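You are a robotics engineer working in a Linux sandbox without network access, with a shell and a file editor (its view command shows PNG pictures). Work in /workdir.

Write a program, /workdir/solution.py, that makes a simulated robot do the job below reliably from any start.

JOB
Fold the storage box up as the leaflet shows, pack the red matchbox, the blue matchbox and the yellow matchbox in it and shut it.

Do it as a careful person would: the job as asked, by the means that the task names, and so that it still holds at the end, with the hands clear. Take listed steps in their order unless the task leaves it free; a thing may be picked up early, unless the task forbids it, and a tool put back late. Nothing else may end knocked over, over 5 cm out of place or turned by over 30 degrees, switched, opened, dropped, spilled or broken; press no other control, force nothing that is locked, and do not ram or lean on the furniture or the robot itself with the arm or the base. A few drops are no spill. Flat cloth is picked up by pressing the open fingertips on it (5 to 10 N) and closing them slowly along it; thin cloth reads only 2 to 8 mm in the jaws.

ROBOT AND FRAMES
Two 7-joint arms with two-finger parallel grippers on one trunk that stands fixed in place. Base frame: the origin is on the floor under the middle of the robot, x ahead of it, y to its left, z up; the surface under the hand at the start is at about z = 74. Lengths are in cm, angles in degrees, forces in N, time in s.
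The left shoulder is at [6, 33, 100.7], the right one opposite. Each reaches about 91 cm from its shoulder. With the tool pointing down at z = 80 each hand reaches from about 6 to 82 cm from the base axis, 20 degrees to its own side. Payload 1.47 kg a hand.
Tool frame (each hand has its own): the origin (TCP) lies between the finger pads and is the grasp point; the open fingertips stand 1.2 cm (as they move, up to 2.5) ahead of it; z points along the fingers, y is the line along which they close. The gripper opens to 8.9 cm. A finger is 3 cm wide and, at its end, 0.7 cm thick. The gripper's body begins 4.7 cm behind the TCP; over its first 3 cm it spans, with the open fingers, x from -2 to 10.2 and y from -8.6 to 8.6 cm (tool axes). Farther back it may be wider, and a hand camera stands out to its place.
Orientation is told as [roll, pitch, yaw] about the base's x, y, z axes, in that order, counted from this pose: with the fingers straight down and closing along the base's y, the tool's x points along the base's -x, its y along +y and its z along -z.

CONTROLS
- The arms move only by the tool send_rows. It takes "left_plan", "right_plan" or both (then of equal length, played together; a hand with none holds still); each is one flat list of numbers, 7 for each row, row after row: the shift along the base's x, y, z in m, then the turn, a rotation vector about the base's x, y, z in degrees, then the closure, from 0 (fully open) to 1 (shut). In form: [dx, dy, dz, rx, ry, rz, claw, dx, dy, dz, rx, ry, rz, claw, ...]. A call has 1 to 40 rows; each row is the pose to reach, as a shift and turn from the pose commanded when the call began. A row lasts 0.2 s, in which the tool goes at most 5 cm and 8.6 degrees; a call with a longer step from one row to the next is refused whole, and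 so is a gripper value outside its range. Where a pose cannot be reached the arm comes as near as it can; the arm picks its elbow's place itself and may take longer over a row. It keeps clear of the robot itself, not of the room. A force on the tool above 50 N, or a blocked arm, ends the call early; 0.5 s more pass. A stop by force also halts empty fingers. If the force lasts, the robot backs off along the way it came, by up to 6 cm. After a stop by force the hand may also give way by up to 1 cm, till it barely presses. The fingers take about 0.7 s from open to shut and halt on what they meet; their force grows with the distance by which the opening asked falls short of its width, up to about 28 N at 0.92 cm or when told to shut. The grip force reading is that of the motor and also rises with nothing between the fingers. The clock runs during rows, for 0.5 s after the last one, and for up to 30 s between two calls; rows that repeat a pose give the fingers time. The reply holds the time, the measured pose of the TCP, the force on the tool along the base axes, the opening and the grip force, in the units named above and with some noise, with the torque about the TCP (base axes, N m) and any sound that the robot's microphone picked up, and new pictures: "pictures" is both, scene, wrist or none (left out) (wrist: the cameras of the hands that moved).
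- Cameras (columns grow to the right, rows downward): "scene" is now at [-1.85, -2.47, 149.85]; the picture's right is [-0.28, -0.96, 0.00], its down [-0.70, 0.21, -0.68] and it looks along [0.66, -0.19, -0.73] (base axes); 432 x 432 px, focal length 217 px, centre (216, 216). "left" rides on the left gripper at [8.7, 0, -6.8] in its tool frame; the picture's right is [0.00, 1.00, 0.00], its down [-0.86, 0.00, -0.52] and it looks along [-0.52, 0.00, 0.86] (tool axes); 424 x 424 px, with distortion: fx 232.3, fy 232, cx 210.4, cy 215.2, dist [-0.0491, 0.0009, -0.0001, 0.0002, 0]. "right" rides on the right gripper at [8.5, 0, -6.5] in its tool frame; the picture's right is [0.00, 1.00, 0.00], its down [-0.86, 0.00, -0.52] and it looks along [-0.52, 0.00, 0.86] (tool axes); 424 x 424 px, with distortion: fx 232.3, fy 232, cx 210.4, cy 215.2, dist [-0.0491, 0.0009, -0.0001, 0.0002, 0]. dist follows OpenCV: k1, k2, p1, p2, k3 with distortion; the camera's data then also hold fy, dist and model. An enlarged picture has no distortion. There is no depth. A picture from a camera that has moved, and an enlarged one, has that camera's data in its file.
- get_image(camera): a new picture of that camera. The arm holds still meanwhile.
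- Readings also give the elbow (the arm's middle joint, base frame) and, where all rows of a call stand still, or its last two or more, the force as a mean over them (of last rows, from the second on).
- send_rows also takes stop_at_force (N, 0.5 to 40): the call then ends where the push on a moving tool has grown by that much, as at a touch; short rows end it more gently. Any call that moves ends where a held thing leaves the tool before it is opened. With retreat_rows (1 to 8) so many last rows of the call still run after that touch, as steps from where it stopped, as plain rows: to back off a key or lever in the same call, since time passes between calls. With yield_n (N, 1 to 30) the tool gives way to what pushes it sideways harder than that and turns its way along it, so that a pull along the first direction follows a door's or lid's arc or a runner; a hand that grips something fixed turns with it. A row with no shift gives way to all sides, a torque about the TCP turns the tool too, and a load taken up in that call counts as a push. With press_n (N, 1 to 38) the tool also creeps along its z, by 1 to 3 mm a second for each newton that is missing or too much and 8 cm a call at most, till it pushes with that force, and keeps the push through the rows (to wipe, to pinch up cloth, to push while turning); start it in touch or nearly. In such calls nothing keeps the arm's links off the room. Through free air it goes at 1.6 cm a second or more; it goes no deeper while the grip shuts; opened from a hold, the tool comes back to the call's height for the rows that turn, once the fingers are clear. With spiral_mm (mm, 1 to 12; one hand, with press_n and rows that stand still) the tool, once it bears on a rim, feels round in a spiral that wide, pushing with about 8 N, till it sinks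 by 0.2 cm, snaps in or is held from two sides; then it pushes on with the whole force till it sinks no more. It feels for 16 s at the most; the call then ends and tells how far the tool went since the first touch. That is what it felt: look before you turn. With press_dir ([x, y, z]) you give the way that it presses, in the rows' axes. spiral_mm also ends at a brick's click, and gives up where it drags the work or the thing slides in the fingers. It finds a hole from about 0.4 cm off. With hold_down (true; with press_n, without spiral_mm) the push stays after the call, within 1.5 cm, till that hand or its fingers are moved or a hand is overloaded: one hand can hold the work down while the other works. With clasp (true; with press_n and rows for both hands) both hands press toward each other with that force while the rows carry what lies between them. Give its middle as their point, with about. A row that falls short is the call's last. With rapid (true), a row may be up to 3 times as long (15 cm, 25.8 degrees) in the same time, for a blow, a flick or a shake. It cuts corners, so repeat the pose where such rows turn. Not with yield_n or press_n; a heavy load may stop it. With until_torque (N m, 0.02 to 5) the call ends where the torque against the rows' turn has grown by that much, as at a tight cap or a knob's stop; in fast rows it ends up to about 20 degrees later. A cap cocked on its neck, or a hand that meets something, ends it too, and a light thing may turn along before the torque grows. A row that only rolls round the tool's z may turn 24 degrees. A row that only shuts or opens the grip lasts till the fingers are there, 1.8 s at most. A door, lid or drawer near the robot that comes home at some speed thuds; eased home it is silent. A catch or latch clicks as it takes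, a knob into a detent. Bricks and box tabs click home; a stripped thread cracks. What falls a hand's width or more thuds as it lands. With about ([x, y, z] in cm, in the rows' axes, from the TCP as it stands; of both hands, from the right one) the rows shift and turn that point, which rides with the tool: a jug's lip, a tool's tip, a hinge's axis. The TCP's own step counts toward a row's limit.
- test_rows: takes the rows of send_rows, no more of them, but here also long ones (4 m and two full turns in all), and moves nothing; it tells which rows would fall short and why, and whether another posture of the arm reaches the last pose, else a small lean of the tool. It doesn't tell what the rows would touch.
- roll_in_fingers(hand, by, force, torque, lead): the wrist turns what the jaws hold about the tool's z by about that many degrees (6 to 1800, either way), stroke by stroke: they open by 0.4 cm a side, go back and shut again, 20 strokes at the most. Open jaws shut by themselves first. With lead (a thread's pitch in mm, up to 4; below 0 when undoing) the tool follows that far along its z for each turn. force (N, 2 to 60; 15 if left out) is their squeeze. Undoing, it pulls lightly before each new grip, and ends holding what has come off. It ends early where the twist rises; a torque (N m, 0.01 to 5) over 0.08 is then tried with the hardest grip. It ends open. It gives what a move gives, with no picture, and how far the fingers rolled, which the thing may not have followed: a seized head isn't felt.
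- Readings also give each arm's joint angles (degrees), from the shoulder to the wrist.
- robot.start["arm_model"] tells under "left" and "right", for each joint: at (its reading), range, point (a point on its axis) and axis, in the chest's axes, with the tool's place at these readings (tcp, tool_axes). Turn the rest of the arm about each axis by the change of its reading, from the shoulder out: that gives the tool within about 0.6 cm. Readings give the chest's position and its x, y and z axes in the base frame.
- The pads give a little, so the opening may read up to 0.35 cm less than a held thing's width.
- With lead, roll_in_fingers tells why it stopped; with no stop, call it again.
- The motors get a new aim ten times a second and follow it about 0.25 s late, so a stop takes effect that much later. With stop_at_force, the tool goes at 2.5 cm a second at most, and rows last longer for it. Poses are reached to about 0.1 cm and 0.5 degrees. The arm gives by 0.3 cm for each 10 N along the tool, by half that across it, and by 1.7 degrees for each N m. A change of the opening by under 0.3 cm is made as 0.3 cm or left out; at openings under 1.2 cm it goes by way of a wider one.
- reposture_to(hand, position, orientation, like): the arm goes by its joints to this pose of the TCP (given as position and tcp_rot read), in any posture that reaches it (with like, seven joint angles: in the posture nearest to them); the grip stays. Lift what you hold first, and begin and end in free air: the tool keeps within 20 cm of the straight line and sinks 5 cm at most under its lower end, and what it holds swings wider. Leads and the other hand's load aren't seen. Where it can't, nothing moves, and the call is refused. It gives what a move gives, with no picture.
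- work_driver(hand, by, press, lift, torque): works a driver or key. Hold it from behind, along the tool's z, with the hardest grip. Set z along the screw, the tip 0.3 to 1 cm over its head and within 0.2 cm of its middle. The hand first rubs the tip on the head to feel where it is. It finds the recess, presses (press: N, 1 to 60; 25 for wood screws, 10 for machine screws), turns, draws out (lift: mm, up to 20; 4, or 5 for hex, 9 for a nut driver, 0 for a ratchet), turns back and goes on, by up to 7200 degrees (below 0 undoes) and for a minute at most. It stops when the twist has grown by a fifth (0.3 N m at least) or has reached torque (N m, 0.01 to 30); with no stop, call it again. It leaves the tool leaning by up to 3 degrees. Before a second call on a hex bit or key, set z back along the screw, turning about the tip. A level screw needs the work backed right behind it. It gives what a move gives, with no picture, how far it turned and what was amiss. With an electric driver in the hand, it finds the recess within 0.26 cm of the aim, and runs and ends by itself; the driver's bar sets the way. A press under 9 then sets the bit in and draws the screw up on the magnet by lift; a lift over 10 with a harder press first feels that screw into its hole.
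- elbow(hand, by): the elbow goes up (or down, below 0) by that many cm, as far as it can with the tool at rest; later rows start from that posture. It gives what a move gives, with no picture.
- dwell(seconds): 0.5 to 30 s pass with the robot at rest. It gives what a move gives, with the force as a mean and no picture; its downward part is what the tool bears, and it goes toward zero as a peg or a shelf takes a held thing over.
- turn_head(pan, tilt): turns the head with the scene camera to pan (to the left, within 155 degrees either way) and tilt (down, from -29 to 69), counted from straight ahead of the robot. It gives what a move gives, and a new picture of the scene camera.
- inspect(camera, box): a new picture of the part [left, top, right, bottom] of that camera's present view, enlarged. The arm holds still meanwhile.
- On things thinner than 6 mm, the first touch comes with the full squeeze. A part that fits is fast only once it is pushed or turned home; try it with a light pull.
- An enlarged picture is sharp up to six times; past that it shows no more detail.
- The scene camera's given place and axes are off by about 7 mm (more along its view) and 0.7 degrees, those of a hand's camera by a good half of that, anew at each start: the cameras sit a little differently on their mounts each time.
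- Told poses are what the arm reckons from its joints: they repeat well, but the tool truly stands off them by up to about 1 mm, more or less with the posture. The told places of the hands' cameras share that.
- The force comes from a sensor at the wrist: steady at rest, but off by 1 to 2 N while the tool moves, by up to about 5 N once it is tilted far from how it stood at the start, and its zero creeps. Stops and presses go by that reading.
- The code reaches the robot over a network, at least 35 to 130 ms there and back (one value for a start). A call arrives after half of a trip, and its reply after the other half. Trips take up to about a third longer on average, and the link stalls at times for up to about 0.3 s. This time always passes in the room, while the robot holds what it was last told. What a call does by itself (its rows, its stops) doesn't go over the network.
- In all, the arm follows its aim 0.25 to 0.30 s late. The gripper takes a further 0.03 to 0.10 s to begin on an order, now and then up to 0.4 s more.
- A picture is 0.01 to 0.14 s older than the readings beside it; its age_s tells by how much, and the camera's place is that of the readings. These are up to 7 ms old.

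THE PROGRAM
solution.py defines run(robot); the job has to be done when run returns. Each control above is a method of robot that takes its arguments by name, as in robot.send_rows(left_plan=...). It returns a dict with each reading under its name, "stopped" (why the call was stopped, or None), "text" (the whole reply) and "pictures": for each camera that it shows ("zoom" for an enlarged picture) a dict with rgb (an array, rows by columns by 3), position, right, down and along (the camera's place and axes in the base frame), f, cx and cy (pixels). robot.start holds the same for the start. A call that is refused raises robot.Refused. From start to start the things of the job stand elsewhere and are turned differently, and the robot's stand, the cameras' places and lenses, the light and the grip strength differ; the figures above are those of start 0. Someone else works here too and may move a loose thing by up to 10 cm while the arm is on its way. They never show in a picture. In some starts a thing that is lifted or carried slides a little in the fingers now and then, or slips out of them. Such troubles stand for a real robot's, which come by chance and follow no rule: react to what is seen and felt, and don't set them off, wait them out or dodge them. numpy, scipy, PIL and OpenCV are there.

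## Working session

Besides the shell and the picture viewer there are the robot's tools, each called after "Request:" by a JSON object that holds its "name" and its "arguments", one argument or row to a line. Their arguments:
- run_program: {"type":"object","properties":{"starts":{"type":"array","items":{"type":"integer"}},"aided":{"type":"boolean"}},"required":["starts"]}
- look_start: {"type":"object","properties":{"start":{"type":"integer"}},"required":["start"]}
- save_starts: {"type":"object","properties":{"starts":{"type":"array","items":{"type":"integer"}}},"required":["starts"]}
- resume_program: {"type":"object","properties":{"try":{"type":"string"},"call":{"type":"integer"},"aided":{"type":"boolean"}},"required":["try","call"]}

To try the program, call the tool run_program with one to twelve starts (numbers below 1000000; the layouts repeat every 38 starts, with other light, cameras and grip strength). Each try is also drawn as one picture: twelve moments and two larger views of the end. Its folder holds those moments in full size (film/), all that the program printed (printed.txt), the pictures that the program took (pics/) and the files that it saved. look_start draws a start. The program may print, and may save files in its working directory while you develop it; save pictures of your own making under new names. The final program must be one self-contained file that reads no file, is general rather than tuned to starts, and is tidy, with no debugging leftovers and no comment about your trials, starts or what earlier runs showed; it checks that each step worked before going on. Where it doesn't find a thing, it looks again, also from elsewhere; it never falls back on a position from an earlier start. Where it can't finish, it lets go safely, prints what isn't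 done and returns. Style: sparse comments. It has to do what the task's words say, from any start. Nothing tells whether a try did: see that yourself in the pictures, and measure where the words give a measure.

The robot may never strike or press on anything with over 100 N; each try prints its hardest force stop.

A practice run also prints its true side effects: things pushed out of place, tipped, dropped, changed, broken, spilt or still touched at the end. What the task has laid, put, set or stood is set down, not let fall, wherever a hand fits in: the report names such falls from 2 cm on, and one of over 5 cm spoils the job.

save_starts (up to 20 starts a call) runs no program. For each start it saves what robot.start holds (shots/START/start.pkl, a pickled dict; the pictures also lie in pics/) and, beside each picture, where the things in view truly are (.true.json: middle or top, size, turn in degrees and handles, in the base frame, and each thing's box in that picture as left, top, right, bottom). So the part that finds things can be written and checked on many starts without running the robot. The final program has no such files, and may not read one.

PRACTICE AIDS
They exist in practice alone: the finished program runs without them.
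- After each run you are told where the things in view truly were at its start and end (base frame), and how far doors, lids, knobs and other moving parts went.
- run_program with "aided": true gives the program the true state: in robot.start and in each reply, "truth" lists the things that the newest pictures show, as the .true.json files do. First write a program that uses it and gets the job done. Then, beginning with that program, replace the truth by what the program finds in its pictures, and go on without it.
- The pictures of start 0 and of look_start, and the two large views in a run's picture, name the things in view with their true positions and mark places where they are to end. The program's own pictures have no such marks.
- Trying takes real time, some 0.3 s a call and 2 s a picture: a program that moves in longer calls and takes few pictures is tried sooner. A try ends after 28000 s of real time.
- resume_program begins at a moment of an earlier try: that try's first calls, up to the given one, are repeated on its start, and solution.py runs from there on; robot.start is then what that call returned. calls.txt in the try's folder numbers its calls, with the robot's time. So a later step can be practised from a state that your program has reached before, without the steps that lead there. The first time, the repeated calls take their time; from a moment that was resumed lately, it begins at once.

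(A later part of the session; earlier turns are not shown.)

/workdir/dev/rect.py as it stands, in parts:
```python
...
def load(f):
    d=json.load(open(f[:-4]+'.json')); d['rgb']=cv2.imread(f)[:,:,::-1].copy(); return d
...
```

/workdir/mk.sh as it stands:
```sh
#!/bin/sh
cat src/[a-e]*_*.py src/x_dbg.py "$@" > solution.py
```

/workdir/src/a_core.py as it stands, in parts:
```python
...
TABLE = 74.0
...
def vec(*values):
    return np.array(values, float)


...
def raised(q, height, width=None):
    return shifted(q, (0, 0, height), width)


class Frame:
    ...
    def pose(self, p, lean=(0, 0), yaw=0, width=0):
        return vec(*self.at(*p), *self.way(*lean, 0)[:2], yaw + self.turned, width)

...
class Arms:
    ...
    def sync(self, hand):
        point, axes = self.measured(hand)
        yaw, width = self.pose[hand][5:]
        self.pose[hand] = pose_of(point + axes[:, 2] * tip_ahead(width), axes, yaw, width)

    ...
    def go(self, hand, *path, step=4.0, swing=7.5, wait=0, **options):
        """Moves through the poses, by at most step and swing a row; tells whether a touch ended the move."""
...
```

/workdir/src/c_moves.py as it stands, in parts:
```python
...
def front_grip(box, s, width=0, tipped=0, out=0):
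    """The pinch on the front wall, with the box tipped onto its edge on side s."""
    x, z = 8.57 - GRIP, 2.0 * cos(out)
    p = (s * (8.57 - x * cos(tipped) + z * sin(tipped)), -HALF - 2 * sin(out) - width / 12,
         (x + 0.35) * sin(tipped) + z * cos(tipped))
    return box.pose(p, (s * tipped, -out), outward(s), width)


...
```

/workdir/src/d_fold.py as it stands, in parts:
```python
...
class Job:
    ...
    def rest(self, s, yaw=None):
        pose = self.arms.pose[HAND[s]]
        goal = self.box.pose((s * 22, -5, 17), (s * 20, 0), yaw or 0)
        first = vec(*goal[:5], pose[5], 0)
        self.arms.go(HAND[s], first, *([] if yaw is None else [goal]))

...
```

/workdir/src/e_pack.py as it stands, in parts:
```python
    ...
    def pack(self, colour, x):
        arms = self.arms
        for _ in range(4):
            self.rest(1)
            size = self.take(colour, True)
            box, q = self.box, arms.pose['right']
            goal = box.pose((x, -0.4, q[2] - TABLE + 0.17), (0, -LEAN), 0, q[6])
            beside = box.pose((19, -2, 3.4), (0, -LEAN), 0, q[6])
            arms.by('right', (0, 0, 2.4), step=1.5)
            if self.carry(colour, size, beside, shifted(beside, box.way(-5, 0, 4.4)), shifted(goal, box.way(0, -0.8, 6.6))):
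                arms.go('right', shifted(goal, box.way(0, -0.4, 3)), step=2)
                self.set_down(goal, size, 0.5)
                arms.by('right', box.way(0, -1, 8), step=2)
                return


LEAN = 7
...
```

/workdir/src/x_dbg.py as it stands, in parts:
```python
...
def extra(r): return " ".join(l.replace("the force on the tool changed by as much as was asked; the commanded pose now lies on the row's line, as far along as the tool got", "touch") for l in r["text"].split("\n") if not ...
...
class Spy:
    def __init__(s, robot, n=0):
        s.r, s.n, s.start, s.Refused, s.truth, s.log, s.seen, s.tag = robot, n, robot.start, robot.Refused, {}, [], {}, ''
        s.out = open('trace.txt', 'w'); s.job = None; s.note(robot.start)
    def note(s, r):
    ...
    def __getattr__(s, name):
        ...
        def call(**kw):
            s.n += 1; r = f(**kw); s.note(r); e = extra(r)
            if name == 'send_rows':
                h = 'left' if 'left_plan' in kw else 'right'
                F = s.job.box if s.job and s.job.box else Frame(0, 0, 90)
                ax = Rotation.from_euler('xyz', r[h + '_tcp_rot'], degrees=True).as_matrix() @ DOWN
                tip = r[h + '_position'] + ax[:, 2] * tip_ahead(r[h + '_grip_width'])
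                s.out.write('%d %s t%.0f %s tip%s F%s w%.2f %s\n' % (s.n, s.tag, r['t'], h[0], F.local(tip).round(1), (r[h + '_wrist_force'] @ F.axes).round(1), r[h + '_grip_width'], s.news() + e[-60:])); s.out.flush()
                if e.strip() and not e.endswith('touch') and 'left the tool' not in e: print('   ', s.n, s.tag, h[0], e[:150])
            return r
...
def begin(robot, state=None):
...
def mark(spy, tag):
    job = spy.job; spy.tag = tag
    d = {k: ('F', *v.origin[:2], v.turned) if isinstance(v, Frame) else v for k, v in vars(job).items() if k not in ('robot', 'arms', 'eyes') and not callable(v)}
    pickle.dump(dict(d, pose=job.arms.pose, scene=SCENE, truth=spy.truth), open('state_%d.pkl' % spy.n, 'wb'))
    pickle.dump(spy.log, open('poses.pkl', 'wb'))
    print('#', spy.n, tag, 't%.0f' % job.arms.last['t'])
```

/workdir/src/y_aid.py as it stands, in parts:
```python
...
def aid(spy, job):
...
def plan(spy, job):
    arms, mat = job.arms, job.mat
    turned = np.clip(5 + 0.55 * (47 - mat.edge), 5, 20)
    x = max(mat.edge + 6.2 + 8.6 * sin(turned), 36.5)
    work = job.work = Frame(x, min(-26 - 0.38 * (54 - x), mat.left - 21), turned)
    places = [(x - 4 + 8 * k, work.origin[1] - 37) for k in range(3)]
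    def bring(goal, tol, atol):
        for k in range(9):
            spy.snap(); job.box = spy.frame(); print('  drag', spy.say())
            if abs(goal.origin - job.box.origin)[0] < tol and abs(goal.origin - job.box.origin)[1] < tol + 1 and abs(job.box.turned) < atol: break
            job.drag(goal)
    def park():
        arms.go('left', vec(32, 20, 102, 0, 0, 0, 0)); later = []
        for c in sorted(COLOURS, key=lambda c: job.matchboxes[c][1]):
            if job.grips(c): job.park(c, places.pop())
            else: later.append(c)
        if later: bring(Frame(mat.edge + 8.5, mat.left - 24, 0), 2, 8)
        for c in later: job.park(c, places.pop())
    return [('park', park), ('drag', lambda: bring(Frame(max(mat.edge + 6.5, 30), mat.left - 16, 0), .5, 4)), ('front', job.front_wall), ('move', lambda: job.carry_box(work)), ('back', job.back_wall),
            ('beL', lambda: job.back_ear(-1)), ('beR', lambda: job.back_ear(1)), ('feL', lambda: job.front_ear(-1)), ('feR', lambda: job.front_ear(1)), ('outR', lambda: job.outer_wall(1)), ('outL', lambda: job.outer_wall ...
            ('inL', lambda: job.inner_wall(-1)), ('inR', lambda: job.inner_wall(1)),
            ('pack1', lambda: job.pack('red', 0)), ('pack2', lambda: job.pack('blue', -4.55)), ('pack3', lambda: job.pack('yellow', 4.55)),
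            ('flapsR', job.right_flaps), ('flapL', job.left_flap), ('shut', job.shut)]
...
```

View /workdir/tmp/m.png

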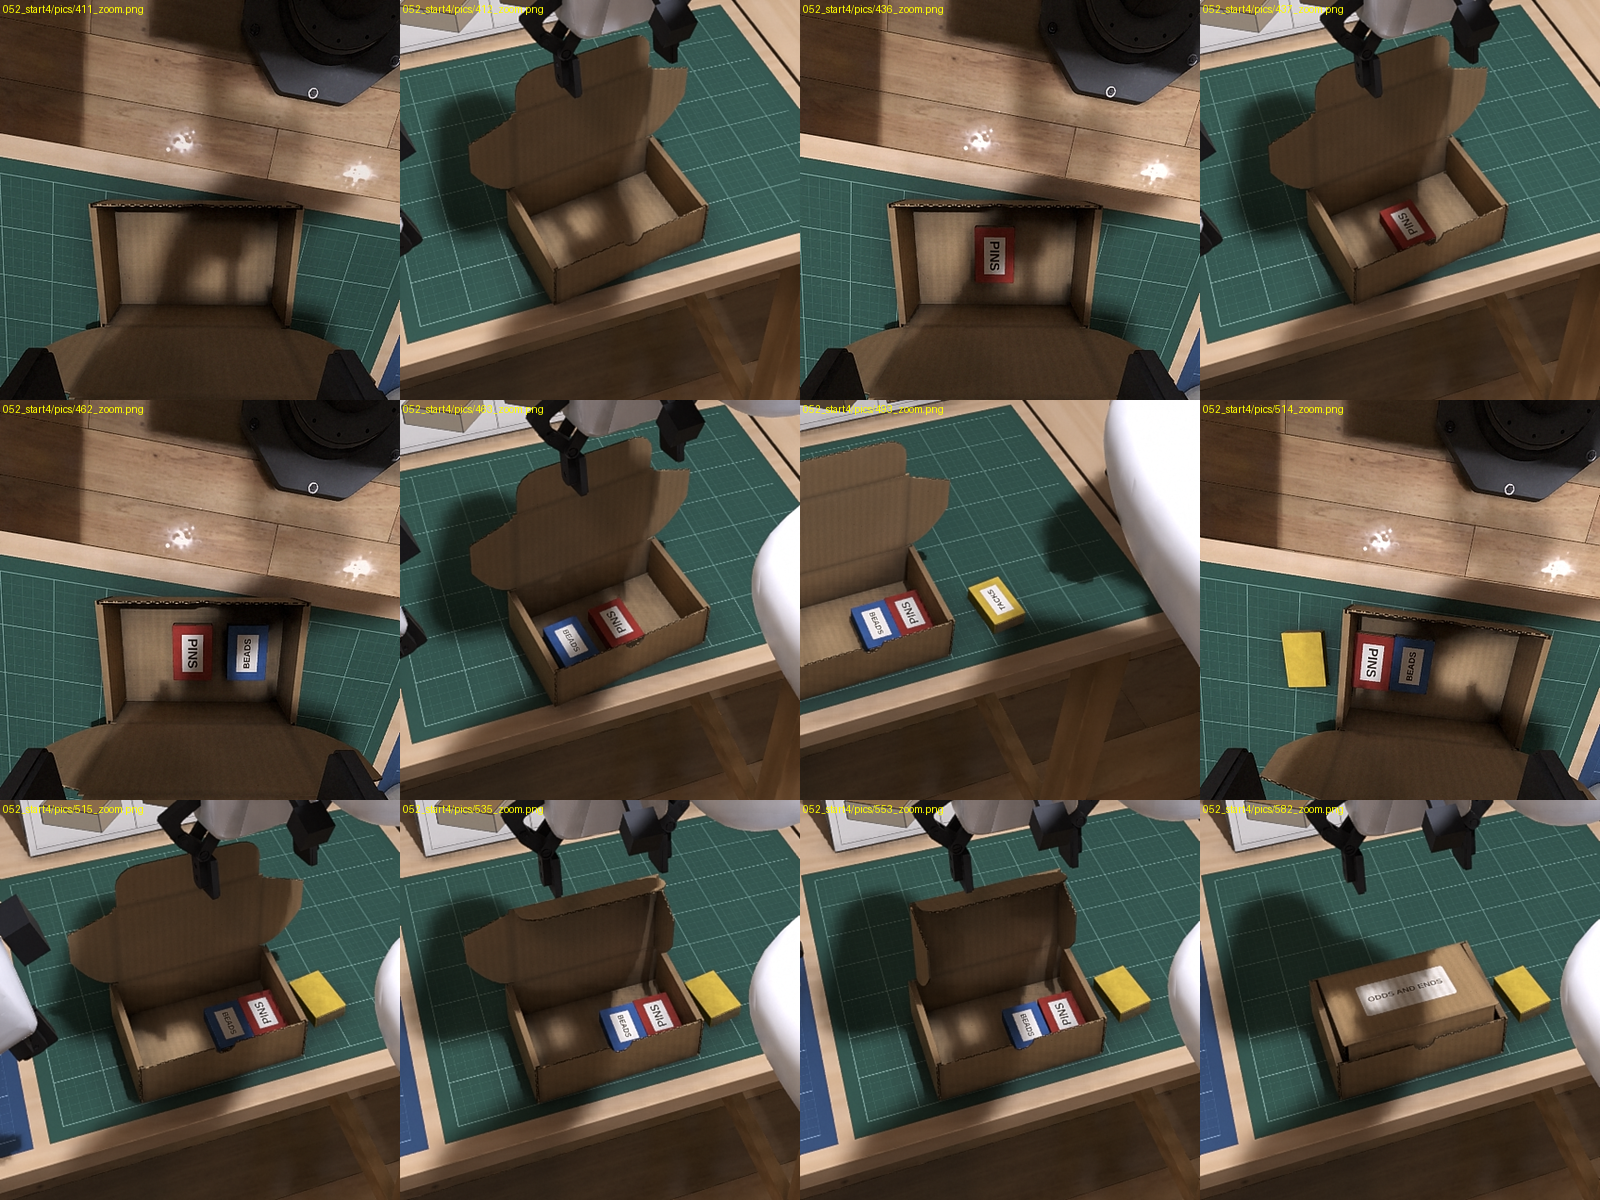

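```bash
cd /workdir && python3 - <<'EOF'
p='src/e_pack.py'; s=open(p).read()
s=s.replace("goal = box.pose((x, -0.4, q[2] - TABLE + 0.17), (0, -LEAN), 0, q[6])","goal = box.pose((x, -0.4, q[2] - TABLE + 0.17 + abs(x) / 25), (-1.3 * x, -LEAN), 0, q[6])")
open(p,'w').write(s)
p='src/y_aid.py'; s=open(p).read()
s=s.replace("job.pack('red', 0)","job.pack('red', -4.6)").replace("job.pack('blue', -4.55)","job.pack('blue', 4.6)").replace("job.pack('yellow', 4.55)","job.pack('yellow', 0)")
open(p,'w').write(s)
EOF
cat > src/t.py <<'EOF'
STATE, FROM, TO = [('044_start15',138)], 'move', 'shut'
EOF
./mk.sh src/y_aid.py src/t.py
```

```text
(no output)
```

Request:
{"name": "resume_program", "arguments": {
  "try": "044_start15",
  "call": 138,
  "aided": true
}}

```text
start 15: the program crashed; ended at 478 s after 117 calls; force stops 0; side effects: none; picture: runs/053_start15/film.png
truly, at the start (base frame, cm): storage box middle [32.5, -21.2, 74.1], turned -96.0 degrees; red matchbox middle [55.6, -9.5, 74.8], turned -41.0 degrees; storage box inside top [32.9, -21.2, 74.2], turned -96.0 degrees; blue matchbox middle [41.8, -44.5, 74.8], turned 148.0 degrees; yellow matchbox middle [52.9, -0.7, 74.8], turned -157.0 degrees; short paste brush middle [44.4, 1.5, 83.6], turned -90.0 degrees; storage box right lid wing middle [47.5, -32.6, 74.1], turned to 0.0 degrees (shut 90.0, open 0.0); storage box right back ear middle [39.2, -32.6, 74.1], turned to 0.0 degrees (shut 90.0, open 0.0); storage box right inner wall middle [30.7, -38.2, 74.1], turned to 0.0 degrees (shut 90.0, open 0.0); glue pot middle [43.5, 1.5, 77.3], turned -90.0 degrees; storage box right wall top middle [31.0, -35.3, 74.1], turned to 0.0 degrees (shut 90.0, open 0.0); yellow little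 drawer middle [36.0, 10.5, 79.2], turned 0.0 degrees; storage box right outer wall middle [31.3, -32.4, 74.1], turned to -0.0 degrees (shut 90.0, open 0.0); storage box left inner wall middle [34.4, -4.2, 74.1], turned to 0.0 degrees (shut 90.0, open 0.0); storage box left wall top middle [34.1, -7.0, 74.1], turned to 0.0 degrees (shut 90.0, open 0.0); storage box left back ear middle [41.5, -11.4, 74.1], turned to 0.0 degrees (shut 90.0, open 0.0)
truly, at the end (base frame, cm): storage box middle [36.8, -32.8, 74.1], turned -68.0 degrees; red matchbox middle [40.5, -69.6, 74.8], turned 0.0 degrees; storage box inside top [37.1, -32.6, 74.2], turned -68.0 degrees; blue matchbox middle [48.5, -69.6, 74.8], turned -180.0 degrees; yellow matchbox middle [32.6, -69.6, 74.8], turned -180.0 degrees; storage box left lid wing middle [39.6, -21.1, 84.8], turned to -0.3 degrees (shut 90.0, open 0.0); storage box right lid wing middle [46.9, -39.2, 84.8], turned to -1.1 degrees (shut 90.0, open 0.0); storage box left inner wall middle [30.3, -16.9, 74.1], turned to 0.3 degrees (shut 90.0, open 0.0); storage box right inner wall middle [43.2, -48.6, 74.1], turned to 0.0 degrees (shut 90.0, open 0.0); storage box right front ear middle [35.5, -44.8, 76.6], turned to -5.5 degrees (shut 90.0, open 0.0); storage box left wall top middle [31.4, -19.6, 74.1], turned to -0.2 degrees (shut 90.0, open 0.0); storage box right wall top middle [42.1, -46.0, 74.1], turned to 0.0 degrees (shut 90.0, open 0.0); storage box left front ear middle [30.6, -26.1, 76.8], turned to 86.5 degrees (shut 90.0, open 0.0); storage box left outer wall middle [32.5, -22.3, 74.1], turned to 0.1 degrees (shut 90.0, open 0.0); storage box right outer wall middle [41.0, -43.2, 74.1], turned to 0.1 degrees (shut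 90.0, open 0.0); storage box right back ear middle [43.2, -39.4, 77.0], turned to 83.9 degrees (shut 90.0, open 0.0)
truly, parts that move: storage box right lid wing turns from 90 (shut) to 0 (open) degrees: 0 at the start, -8.1 to 8.9 on the way, -1.1 at the end; storage box right back ear turns from 90 (shut) to 0 (open) degrees: 0 at the start, -3.9 to 159.1 on the way, 83.9 at the end; storage box right inner wall turns from 90 (shut) to 0 (open) degrees: 0 at the start, 0 to 0 on the way, 0 at the end; storage box right wall top turns from 90 (shut) to 0 (open) degrees: 0 at the start, 0 to 0.1 on the way, 0 at the end; storage box right outer wall turns from 90 (shut) to 0 (open) degrees: -0 at the start, -0 to 0.7 on the way, 0.1 at the end; storage box left inner wall turns from 90 (shut) to 0 (open) degrees: 0 at the start, 0 to 0.3 on the way, 0.3 at the end; storage box left wall top turns from 90 (shut) to 0 (open) degrees: 0 at the start, -0.3 to 0 on the way, -0.2 at the end; storage box left back ear turns from 90 (shut) to 0 (open) degrees: 0 at the start, -4.2 to 162.3 on the way, 85.8 at the end
# 138 move t221
  look [36.5, -32.7] 19.0 tilt0 FW=87 LFE=-6 RFE=-6
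# 152 back t248
  look [36.9, -32.6] 22.0 tilt0 BW=82 FW=86 L=1 LBE=-1 LFE=-6 LLW=-1 RLW=7
# 191 beL t334
  look [36.7, -32.7] 22.0 tilt0 BW=82 FW=86 L=1 LBE=86 LFE=-6 LLW=-1 RLW=5
# 212 beR t381
  look [36.7, -32.8] 22.0 tilt0 BW=82 FW=86 L=1 LBE=86 LFE=-6 RLW=-1
# 235 feL t432
  look [36.8, -32.8] 22.0 tilt0 BW=81 FW=87 L=1 LBE=86 LFE=86 RLW=-1
# 251 feR t470
    253 feR l left hand out of reach, approached as far as the arm can: row 21 (row 21: joint 7 at its end (1 is at the shoulder); short by 0.2 cm and 8.0 degrees)
    254 feR l left hand out of reach, approached as far as the arm can: row 1 (row 1: joint 7 at its end (1 is at the shoulder); short by 1.1 cm and 7.0 degrees)
    255 feR l left hand out of reach, approached as far as the arm can: row 1 (row 1: joint 7 at its end (1 is at the shoulder); short by 1.3 cm and 7.0 degrees)
Traceback (most recent call last):
  File "solution.py", line 837, in run
    mark(spy, name); step()
                     ~~~~^^
  File "solution.py", line 828, in <lambda>
    ('beL', lambda: job.back_ear(-1)), ('beR', lambda: job.back_ear(1)), ('feL', lambda: job.front_ear(-1)), ('feR', lambda: job.front_ear(1)), ('outR', lambda: job.outer_wall(1)), ('outL', lambda: job.outer_wall(-1)),
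                                                                                                                             ~~~~~~~~~~~~~^^^
  File "solution.py", line 454, in front_ear
    self.pinch(-s)
    ~~~~~~~~~~^^^^
  File "solution.py", line 344, in pinch
    raise Trouble('the front wall is not in the fingers')
<run_path>.Trouble: the front wall is not in the fingers
```

```bash
cd /workdir && python3 - <<'EOF'
import pickle,numpy as np
np.set_printoptions(precision=2,suppress=True,linewidth=200)
d=pickle.load(open('shots/15/start.pkl','rb'))
for h in ('left','right'):
    m=d['arm_model'][h]
    print(h, {k:v for k,v in m.items() if k!='joints'} if isinstance(m,dict) else m)
    for j in m['joints']: print(j)
print([k for k in d])
EOF
sed -n '1,3p' runs/053_start15/calls.txt; grep -n "^25[2-5]\|^19[2-5]" runs/053_start15/calls.txt | cut -c1-200
```

```text
left {'at': [46.76, 5.01, 2.66, 92.36, -0.24, 82.76, -130.6], 'range': [[-175.0, 175.0], [-116.0, 118.0], [-175.0, 175.0], [-3.0, 181.0], [-175.0, 175.0], [-95.0, 178.0], [-175.0, 175.0]], 'point': [[6.0, 33.0, 0.0], [6.0, 33.0, 0.0], [7.75, 31.14, 29.19], [11.15, 27.16, 28.73], [33.91, 0.62, 32.02], [33.91, 0.62, 32.02], [38.84, -5.14, 22.31]], 'axis': [[0.0, 0.0, -1.0], [0.7285, 0.685, 0.0], [-0.0598, 0.0636, -0.9962], [0.7595, 0.6505, -0.0041], [-0.6448, 0.7535, 0.1282], [0.7598, 0.6501, 0.0001], [0.0013, -0.0017, 1.0]], 'slides': [False, False, False, False, False, False, False], 'tcp': [38.82, -5.11, 7.33], 'tool_axes': [[-1.0, 0.0009, 0.0013], [0.0009, 1.0, 0.0017], [-0.0013, 0.0017, -1.0]]}
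1 2.1 s send_rows
2 2.2 s inspect
3 2.3 s test_rows
192:192 335.3 s send_rows
193:193 337.9 s send_rows
194:194 339.7 s send_rows
195:195 343.1 s send_rows
252:252 470.8 s send_rows
253:253 475.6 s send_rows
254:254 476.9 s send_rows
255:255 478.3 s send_rowsTraceback (most recent call last):
  File "<stdin>", line 7, in <module>
KeyError: 'joints'
```

```bash
cd /workdir && python3 - <<'EOF'
p='src/x_dbg.py'; s=open(p).read()
s=s.replace("                if e.strip() and not","                s.joints.append((s.n, s.tag, h, r[h + '_joint angles'], r[h + '_elbow'], tip, ax))\n                if e.strip() and not")
s=s.replace("s.job = None;","s.job = None; s.joints = [];")
s=s.replace("    pickle.dump(spy.log,","    pickle.dump(spy.joints, open('joints.pkl', 'wb')); pickle.dump(spy.log,")
open(p,'w').write(s)
EOF
cat > src/t.py <<'EOF'
def run(robot):
    spy, job = begin(robot, ('053_start15', 251)); aid(spy, job); arms, box = job.arms, job.box
    def J(t): print(t, vec(*arms.last['left_joint angles']), arms.last['left_elbow'])
    J('start'); job.rest(-1, 270); J('rest')
    up = raised(front_grip(box, -1, 5), 9)
    print(spy.test_rows(**arms.plan('left', [up]))['text'])
    for by in (-2, 2, 4):
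        arms.last = spy.elbow(hand='left', by=by); J('elbow %d' % by)
    j = vec(*arms.last['left_joint angles'])
    for d in (-25, 25):
        like = j + (-d * .6, 0, d, 0, 0, 0, 0)
        try: arms.last = spy.reposture_to(hand='left', position=arms.last['left_position'], orientation=arms.last['left_tcp_rot'], like=list(like)); J('repost %d' % d); print(extra(arms.last))
        except Exception as e: print(e)
        arms.sync('left')
        print(spy.test_rows(**arms.plan('left', [up]))['text'])
        arms.go('left', up); J('up'); job.rest(-1, 270); J('rest')
    job.rest(-1, 0); J('rest0'); job.rest(-1, 270); J('rest270')
EOF
./mk.sh src/y_aid.py src/t.py
```

```text
(no output)
```

Request:
{"name": "resume_program", "arguments": {
  "try": "053_start15",
  "call": 251,
  "aided": true
}}

```text
start 15: the program ran to its end; ended at 494 s after 15 calls; force stops 0; side effects: none; picture: runs/054_start15/film.png
truly, at the start (base frame, cm): storage box middle [32.5, -21.2, 74.1], turned -96.0 degrees; red matchbox middle [55.6, -9.5, 74.8], turned -41.0 degrees; storage box inside top [32.9, -21.2, 74.2], turned -96.0 degrees; blue matchbox middle [41.8, -44.5, 74.8], turned 148.0 degrees; yellow matchbox middle [52.9, -0.7, 74.8], turned -157.0 degrees; short paste brush middle [44.4, 1.5, 83.6], turned -90.0 degrees; storage box right lid wing middle [47.5, -32.6, 74.1], turned to 0.0 degrees (shut 90.0, open 0.0); storage box right back ear middle [39.2, -32.6, 74.1], turned to 0.0 degrees (shut 90.0, open 0.0); storage box right inner wall middle [30.7, -38.2, 74.1], turned to 0.0 degrees (shut 90.0, open 0.0); glue pot middle [43.5, 1.5, 77.3], turned -90.0 degrees; storage box right wall top middle [31.0, -35.3, 74.1], turned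 to 0.0 degrees (shut 90.0, open 0.0); yellow little drawer middle [36.0, 10.5, 79.2], turned 0.0 degrees; storage box right outer wall middle [31.3, -32.4, 74.1], turned to -0.0 degrees (shut 90.0, open 0.0); storage box left inner wall middle [34.4, -4.2, 74.1], turned to 0.0 degrees (shut 90.0, open 0.0); storage box left wall top middle [34.1, -7.0, 74.1], turned to 0.0 degrees (shut 90.0, open 0.0); storage box left back ear middle [41.5, -11.4, 74.1], turned to 0.0 degrees (shut 90.0, open 0.0)
truly, at the end (base frame, cm): storage box middle [36.8, -32.8, 74.1], turned -68.0 degrees; red matchbox middle [40.5, -69.6, 74.8], turned 0.0 degrees; storage box inside top [37.1, -32.6, 74.2], turned -68.0 degrees; blue matchbox middle [48.5, -69.6, 74.8], turned -180.0 degrees; yellow matchbox middle [32.6, -69.6, 74.8], turned -180.0 degrees; storage box left lid wing middle [39.6, -21.1, 84.8], turned to -0.3 degrees (shut 90.0, open 0.0); storage box right lid wing middle [46.9, -39.2, 84.8], turned to -1.1 degrees (shut 90.0, open 0.0); storage box left inner wall middle [30.3, -16.9, 74.1], turned to 0.3 degrees (shut 90.0, open 0.0); storage box right inner wall middle [43.2, -48.6, 74.1], turned to 0.0 degrees (shut 90.0, open 0.0); storage box right front ear middle [35.5, -44.8, 76.6], turned to -5.5 degrees (shut 90.0, open 0.0); storage box left wall top middle [31.4, -19.6, 74.1], turned to -0.2 degrees (shut 90.0, open 0.0); storage box right wall top middle [42.1, -46.0, 74.1], turned to 0.0 degrees (shut 90.0, open 0.0); storage box left front ear middle [30.6, -26.1, 76.8], turned to 86.5 degrees (shut 90.0, open 0.0); storage box left outer wall middle [32.5, -22.3, 74.1], turned to 0.1 degrees (shut 90.0, open 0.0); storage box right outer wall middle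 [41.0, -43.2, 74.1], turned to 0.1 degrees (shut 90.0, open 0.0); storage box left back ear middle [36.8, -23.6, 77.0], turned to 85.8 degrees (shut 90.0, open 0.0)
truly, parts that move: storage box right lid wing turns from 90 (shut) to 0 (open) degrees: 0 at the start, -8.1 to 8.9 on the way, -1.1 at the end; storage box right back ear turns from 90 (shut) to 0 (open) degrees: 0 at the start, -3.9 to 159.1 on the way, 83.9 at the end; storage box right inner wall turns from 90 (shut) to 0 (open) degrees: 0 at the start, 0 to 0 on the way, 0 at the end; storage box right wall top turns from 90 (shut) to 0 (open) degrees: 0 at the start, 0 to 0.1 on the way, 0 at the end; storage box right outer wall turns from 90 (shut) to 0 (open) degrees: -0 at the start, -0 to 0.7 on the way, 0.1 at the end; storage box left inner wall turns from 90 (shut) to 0 (open) degrees: 0 at the start, 0 to 0.3 on the way, 0.3 at the end; storage box left wall top turns from 90 (shut) to 0 (open) degrees: 0 at the start, -0.3 to 0 on the way, -0.2 at the end; storage box left back ear turns from 90 (shut) to 0 (open) degrees: 0 at the start, -4.2 to 162.3 on the way, 85.8 at the end
start [ -57.1  -45.7   94.7  104.  -117.6  -62.7   42.4] [-1.21, 12.29, 120.82]
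    252  l left hand out of reach, approached as far as the arm can: row 21 (row 21: joint 7 at its end (1 is at the shoulder); short by 0.2 cm and 8.0 degrees)
rest [-58.9 -73.   76.1 106.5 -93.9 -86.7 175.7] [-3.89, 6.7, 110.52]
left hand would fall short: row 1 (row 1: joint 7 at its end (1 is at the shoulder); short by 20.1 cm and 129.0 degrees; another posture of the arm reaches the last pose)
elbow -2 [-59.6 -75.6  74.4 107.  -91.4 -89.3 175.2] [-3.79, 6.29, 109.3]
elbow 2 [-59.1 -73.3  75.9 106.9 -93.2 -87.2 175.3] [-3.91, 6.61, 110.39]
elbow 4 [-59.1 -73.3  75.9 106.9 -93.2 -87.2 175.3] [-3.92, 6.6, 110.31]
repost -25 [-58.8 -72.1  76.6 106.9 -94.1 -86.1 175.3] [-3.91, 6.79, 110.89]

left hand would fall short: row 1 (row 1: joint 6, 7 at its end (1 is at the shoulder); short by 20.2 cm and 128.0 degrees; another posture of the arm reaches the last pose)
    259  l left hand out of reach, approached as far as the arm can: row 1 (row 1: joint 7 at its end (1 is at the shoulder); short by 1.1 cm and 7.0 degrees)
up [-59.  -73.7  75.7 107.  -92.9 -87.4 175.4] [-4.0, 6.57, 110.21]
    260  l left hand out of reach, approached as far as the arm can: row 3 (row 3: joint 6, 7 at its end (1 is at the shoulder); short by 0.1 cm and 8.0 degrees)
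rest [-61.2 -79.5  72.1 105.9 -88.6 -93.2 175.4] [-3.29, 5.59, 107.6]
repost 25 [-60.2 -76.1  74.3 105.9 -91.3 -89.9 175.3] [-3.61, 6.11, 109.08]

left hand would fall short: row 1 (row 1: joint 7 at its end (1 is at the shoulder); short by 20.0 cm and 129.0 degrees; another posture of the arm reaches the last pose)
    263  l left hand out of reach, approached as far as the arm can: row 1 (row 1: joint 7 at its end (1 is at the shoulder); short by 1.1 cm and 7.0 degrees)
up [-60.2 -76.1  74.2 105.9 -91.3 -90.  175.4] [-3.61, 6.11, 109.08]
    264  l left hand out of reach, approached as far as the arm can: row 3 (row 3: joint 7 at its end (1 is at the shoulder); short by 0.0 cm and 7.0 degrees)
rest [-60.1 -75.6  74.4 106.  -91.7 -89.5 175.2] [-3.6, 6.19, 109.39]
rest0 [ -56.6  -50.6   90.8  104.7 -112.8  -66.4   39.8] [-2.07, 11.21, 119.22]
    266  l left hand out of reach, approached as far as the arm can: row 21 (row 21: joint 7 at its end (1 is at the shoulder); short by 0.2 cm and 8.0 degrees)
rest270 [-59.2 -73.3  76.  106.8 -93.2 -87.3 175.3] [-3.81, 6.62, 110.3]
```

```bash
cd /workdir && cat > dev/kin.py <<'EOF'
import sys; sys.path.insert(0,'dev'); sys.path.insert(0,'.')
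import pickle,numpy as np
from scipy.spatial.transform import Rotation as R
np.set_printoptions(precision=1,suppress=True,linewidth=200)
M=pickle.load(open('/workdir/shots/15/start.pkl','rb'))['arm_model']
def fk(h,j):
    m=M[h]; A=np.eye(3); t=np.zeros(3); P=[];Z=[]
    for k in range(7):
        p=np.array(m['point'][k]); a=np.array(m['axis'][k]); a/=np.linalg.norm(a)
        P.append(A@p+t); Z.append(A@a)
        B=R.from_rotvec(a*np.radians(j[k]-m['at'][k])).as_matrix(); t=t+A@(p-B@p); A=A@B
    return A@m['tcp']+t+(0,0,100.7),A@np.array(m['tool_axes']).T,np.array(P)+(0,0,100.7),np.array(Z)
def ik(h,j,p,A,bias=0,n=30):
    j=np.array(j,float)
    for _ in range(n):
        q,B,P,Z=fk(h,j); e=np.r_[(p-q)/30,R.from_matrix(A@B.T).as_rotvec()]
        J=np.r_[np.cross(Z,q-P).T/30,Z.T]; Ji=J.T@np.linalg.inv(J@J.T+1e-4*np.eye(6))
        g=np.zeros(7); g[2]=-np.radians(j[2])*bias
        d=Ji@e+(np.eye(7)-Ji@J)@g; j+=np.degrees(d)*min(1,.3/max(abs(d).max(),1e-9))
        if abs(d).max()<1e-3: break
    return j,np.linalg.norm(e)
if __name__=='__main__':
    print(M['right'])
    for n in range(20):
        d=pickle.load(open(f'shots/{n}/start.pkl','rb'))
        print(n,np.array(d['left_position']),np.array(d['left_joint angles']),np.array(d['right_position']),np.array(d['right_joint angles']))
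EOF
python3 dev/kin.py
```

```text
{'at': [-78.29, -23.52, 50.81, 121.28, 18.68, 74.88, 145.04], 'range': [[-175.0, 175.0], [-116.0, 118.0], [-175.0, 175.0], [-3.0, 181.0], [-175.0, 175.0], [-95.0, 178.0], [-175.0, 175.0]], 'point': [[6.0, -33.0, 0.0], [6.0, -33.0, 0.0], [3.63, -21.55, 26.87], [8.23, -23.7, 28.19], [38.32, -41.72, 26.35], [38.32, -41.72, 26.35], [44.55, -46.07, 16.66]], 'axis': [[0.0, 0.0, 1.0], [0.9792, 0.2029, 0.0], [-0.081, 0.3907, 0.9169], [0.4745, 0.8242, -0.3093], [0.7912, -0.5533, -0.2606], [0.573, 0.8195, -0.0001], [0.0002, -0.0003, -1.0]], 'slides': [False, False, False, False, False, False, False], 'tcp': [44.55, -46.08, 1.68], 'tool_axes': [[-1.0, 0.0, -0.0002], [0.0, 1.0, -0.0003], [0.0002, -0.0003, -1.0]]}
0 [ 51.2   1.9 104.9] [  15.9   15.1   22.1   85.6   -5.7   80.5 -141.8] [ 44.7 -49.  106.9] [-77.8 -18.5  47.1 112.3  13.6  80.8 145.5]
1 [45.9  5.3 99.8] [  29.2    2.     5.7  109.4   -0.1   68.6 -145.2] [ 46.6 -33.3 104.9] [-71.1 -30.3  56.2 117.   25.1  81.9 157.3]
2 [51.9 56.5 99.9] [  0.6   9.  -29.8 102.1   4.6  70.1 149.5] [ 46.6 -45.5 103.4] [-64.9 -14.8  42.7 116.9  10.4  74.3 154. ]
3 [ 39.1   2.5 108.1] [  34.    -5.7    8.2  104.5    0.8   81.2 -138. ] [ 41.2 -39.6 105.1] [-59.7 -31.7  38.  125.4  19.1  81.1 150.9]
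4 [ 46.2   2.3 107.7] [  24.2    5.7   14.1   92.3   -1.4   82.2 -141.6] [ 48.1 -42.3 102.2] [-74.7 -17.1  55.5 117.3  14.6  73.1 155.2]
5 [45.8  7.  97.9] [  26.7    0.7    6.6  114.2   -0.1   65.1 -146.8] [ 49.1 -39.2 100.3] [-75.4 -17.3  60.6 119.   16.   70.3 158.6]
6 [46.3  0.  98.3] [  24.9    9.4   15.5  103.4   -2.8   67.5 -138.8] [ 43.9 -43.4 107.6] [-75.1 -27.1  46.9 115.2  19.5  84.5 146.5]
7 [ 43.   48.3 102.1] [-64.3 -19.2  36.6 123.3  11.8  72.6 147.2] [ 39.4 -40.9 108.1] [-61.7 -34.3  35.  122.5  18.9  86.9 147.4]
8 [ 46.2  -1.4 106. ] [  31.    10.3   10.8   89.3   -1.9   80.6 -138.1] [ 31.4 -38.8  98. ] [-57.5 -54.4  33.6 149.6  27.1  80.7 138.9]
9 [ 38.9  -4.3 106.3] [  44.3    3.6    4.5   96.9   -0.3   79.5 -131.2] [ 44.4 -39.9 102.4] [-62.4 -25.   44.  124.4  17.7  75.  154. ]
10 [ 46.2   1.2 103.5] [  25.9    6.8   13.3   97.7   -1.6   75.7 -140.5] [ 38.2 -37.3 106.1] [-58.3 -39.9  35.9 128.3  22.3  86.2 149.1]
11 [ 46.2   2.6 105.6] [  25.7    5.    12.    96.5   -1.1   78.6 -142.1] [ 43.9 -37.5  99.6] [-62.1 -28.1  47.2 129.6  21.4  71.5 154.4]
12 [46.2  3.4 99.7] [  23.5    4.7   13.4  106.7   -1.2   68.7 -142.8] [ 46.8 -41.   98.3] [-59.7 -15.6  44.7 125.6  11.8  66.  159.2]
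13 [52.4 -0.9 98.9] [  18.9   20.8   21.2   87.7   -7.7   72.9 -138.9] [ 45.5 -38.9 104.7] [-60.9 -22.7  43.8 119.3  15.9  78.  157.4]
14 [ 39.   3. 107.] [  32.7   -6.4    9.   107.1    1.    79.3 -138.6] [ 47.8 -42.6  99. ] [-72.3 -15.4  54.4 122.   13.5  67.7 155.9]
15 [ 38.8  -5.1 108. ] [  46.8    5.     2.7   92.4   -0.2   82.8 -130.6] [ 44.6 -46.1 102.4] [-78.3 -23.5  50.8 121.3  18.7  74.9 145. ]
16 [ 46.1   3.1 101.6] [  24.1    4.5   13.1  103.6   -1.1   72.  -142.6] [ 46.4 -46.9 103.4] [-65.1 -13.8  41.5 116.4   9.4  74.2 153. ]
17 [ 39.    2.9 104.7] [  32.8   -6.4    9.   110.8    1.    75.5 -138.6] [ 37.4 -36.3 107.7] [-56.7 -41.4  34.2 126.6  21.8  89.5 150.2]
18 [55.9 46.1 99.2] [ 44.3  17.5 -66.6 102.6  17.   71.1 153. ] [ 40.4 -49.8 104.8] [-71.6 -24.7  37.4 122.2  15.   78.3 139.9]
19 [ 39.1  -3.  108.1] [  40.6    2.     7.    95.8   -0.3   82.1 -132.3] [ 46.6 -44.3 107.4] [-71.3 -17.7  47.7 110.9  13.1  81.5 153. ]
```

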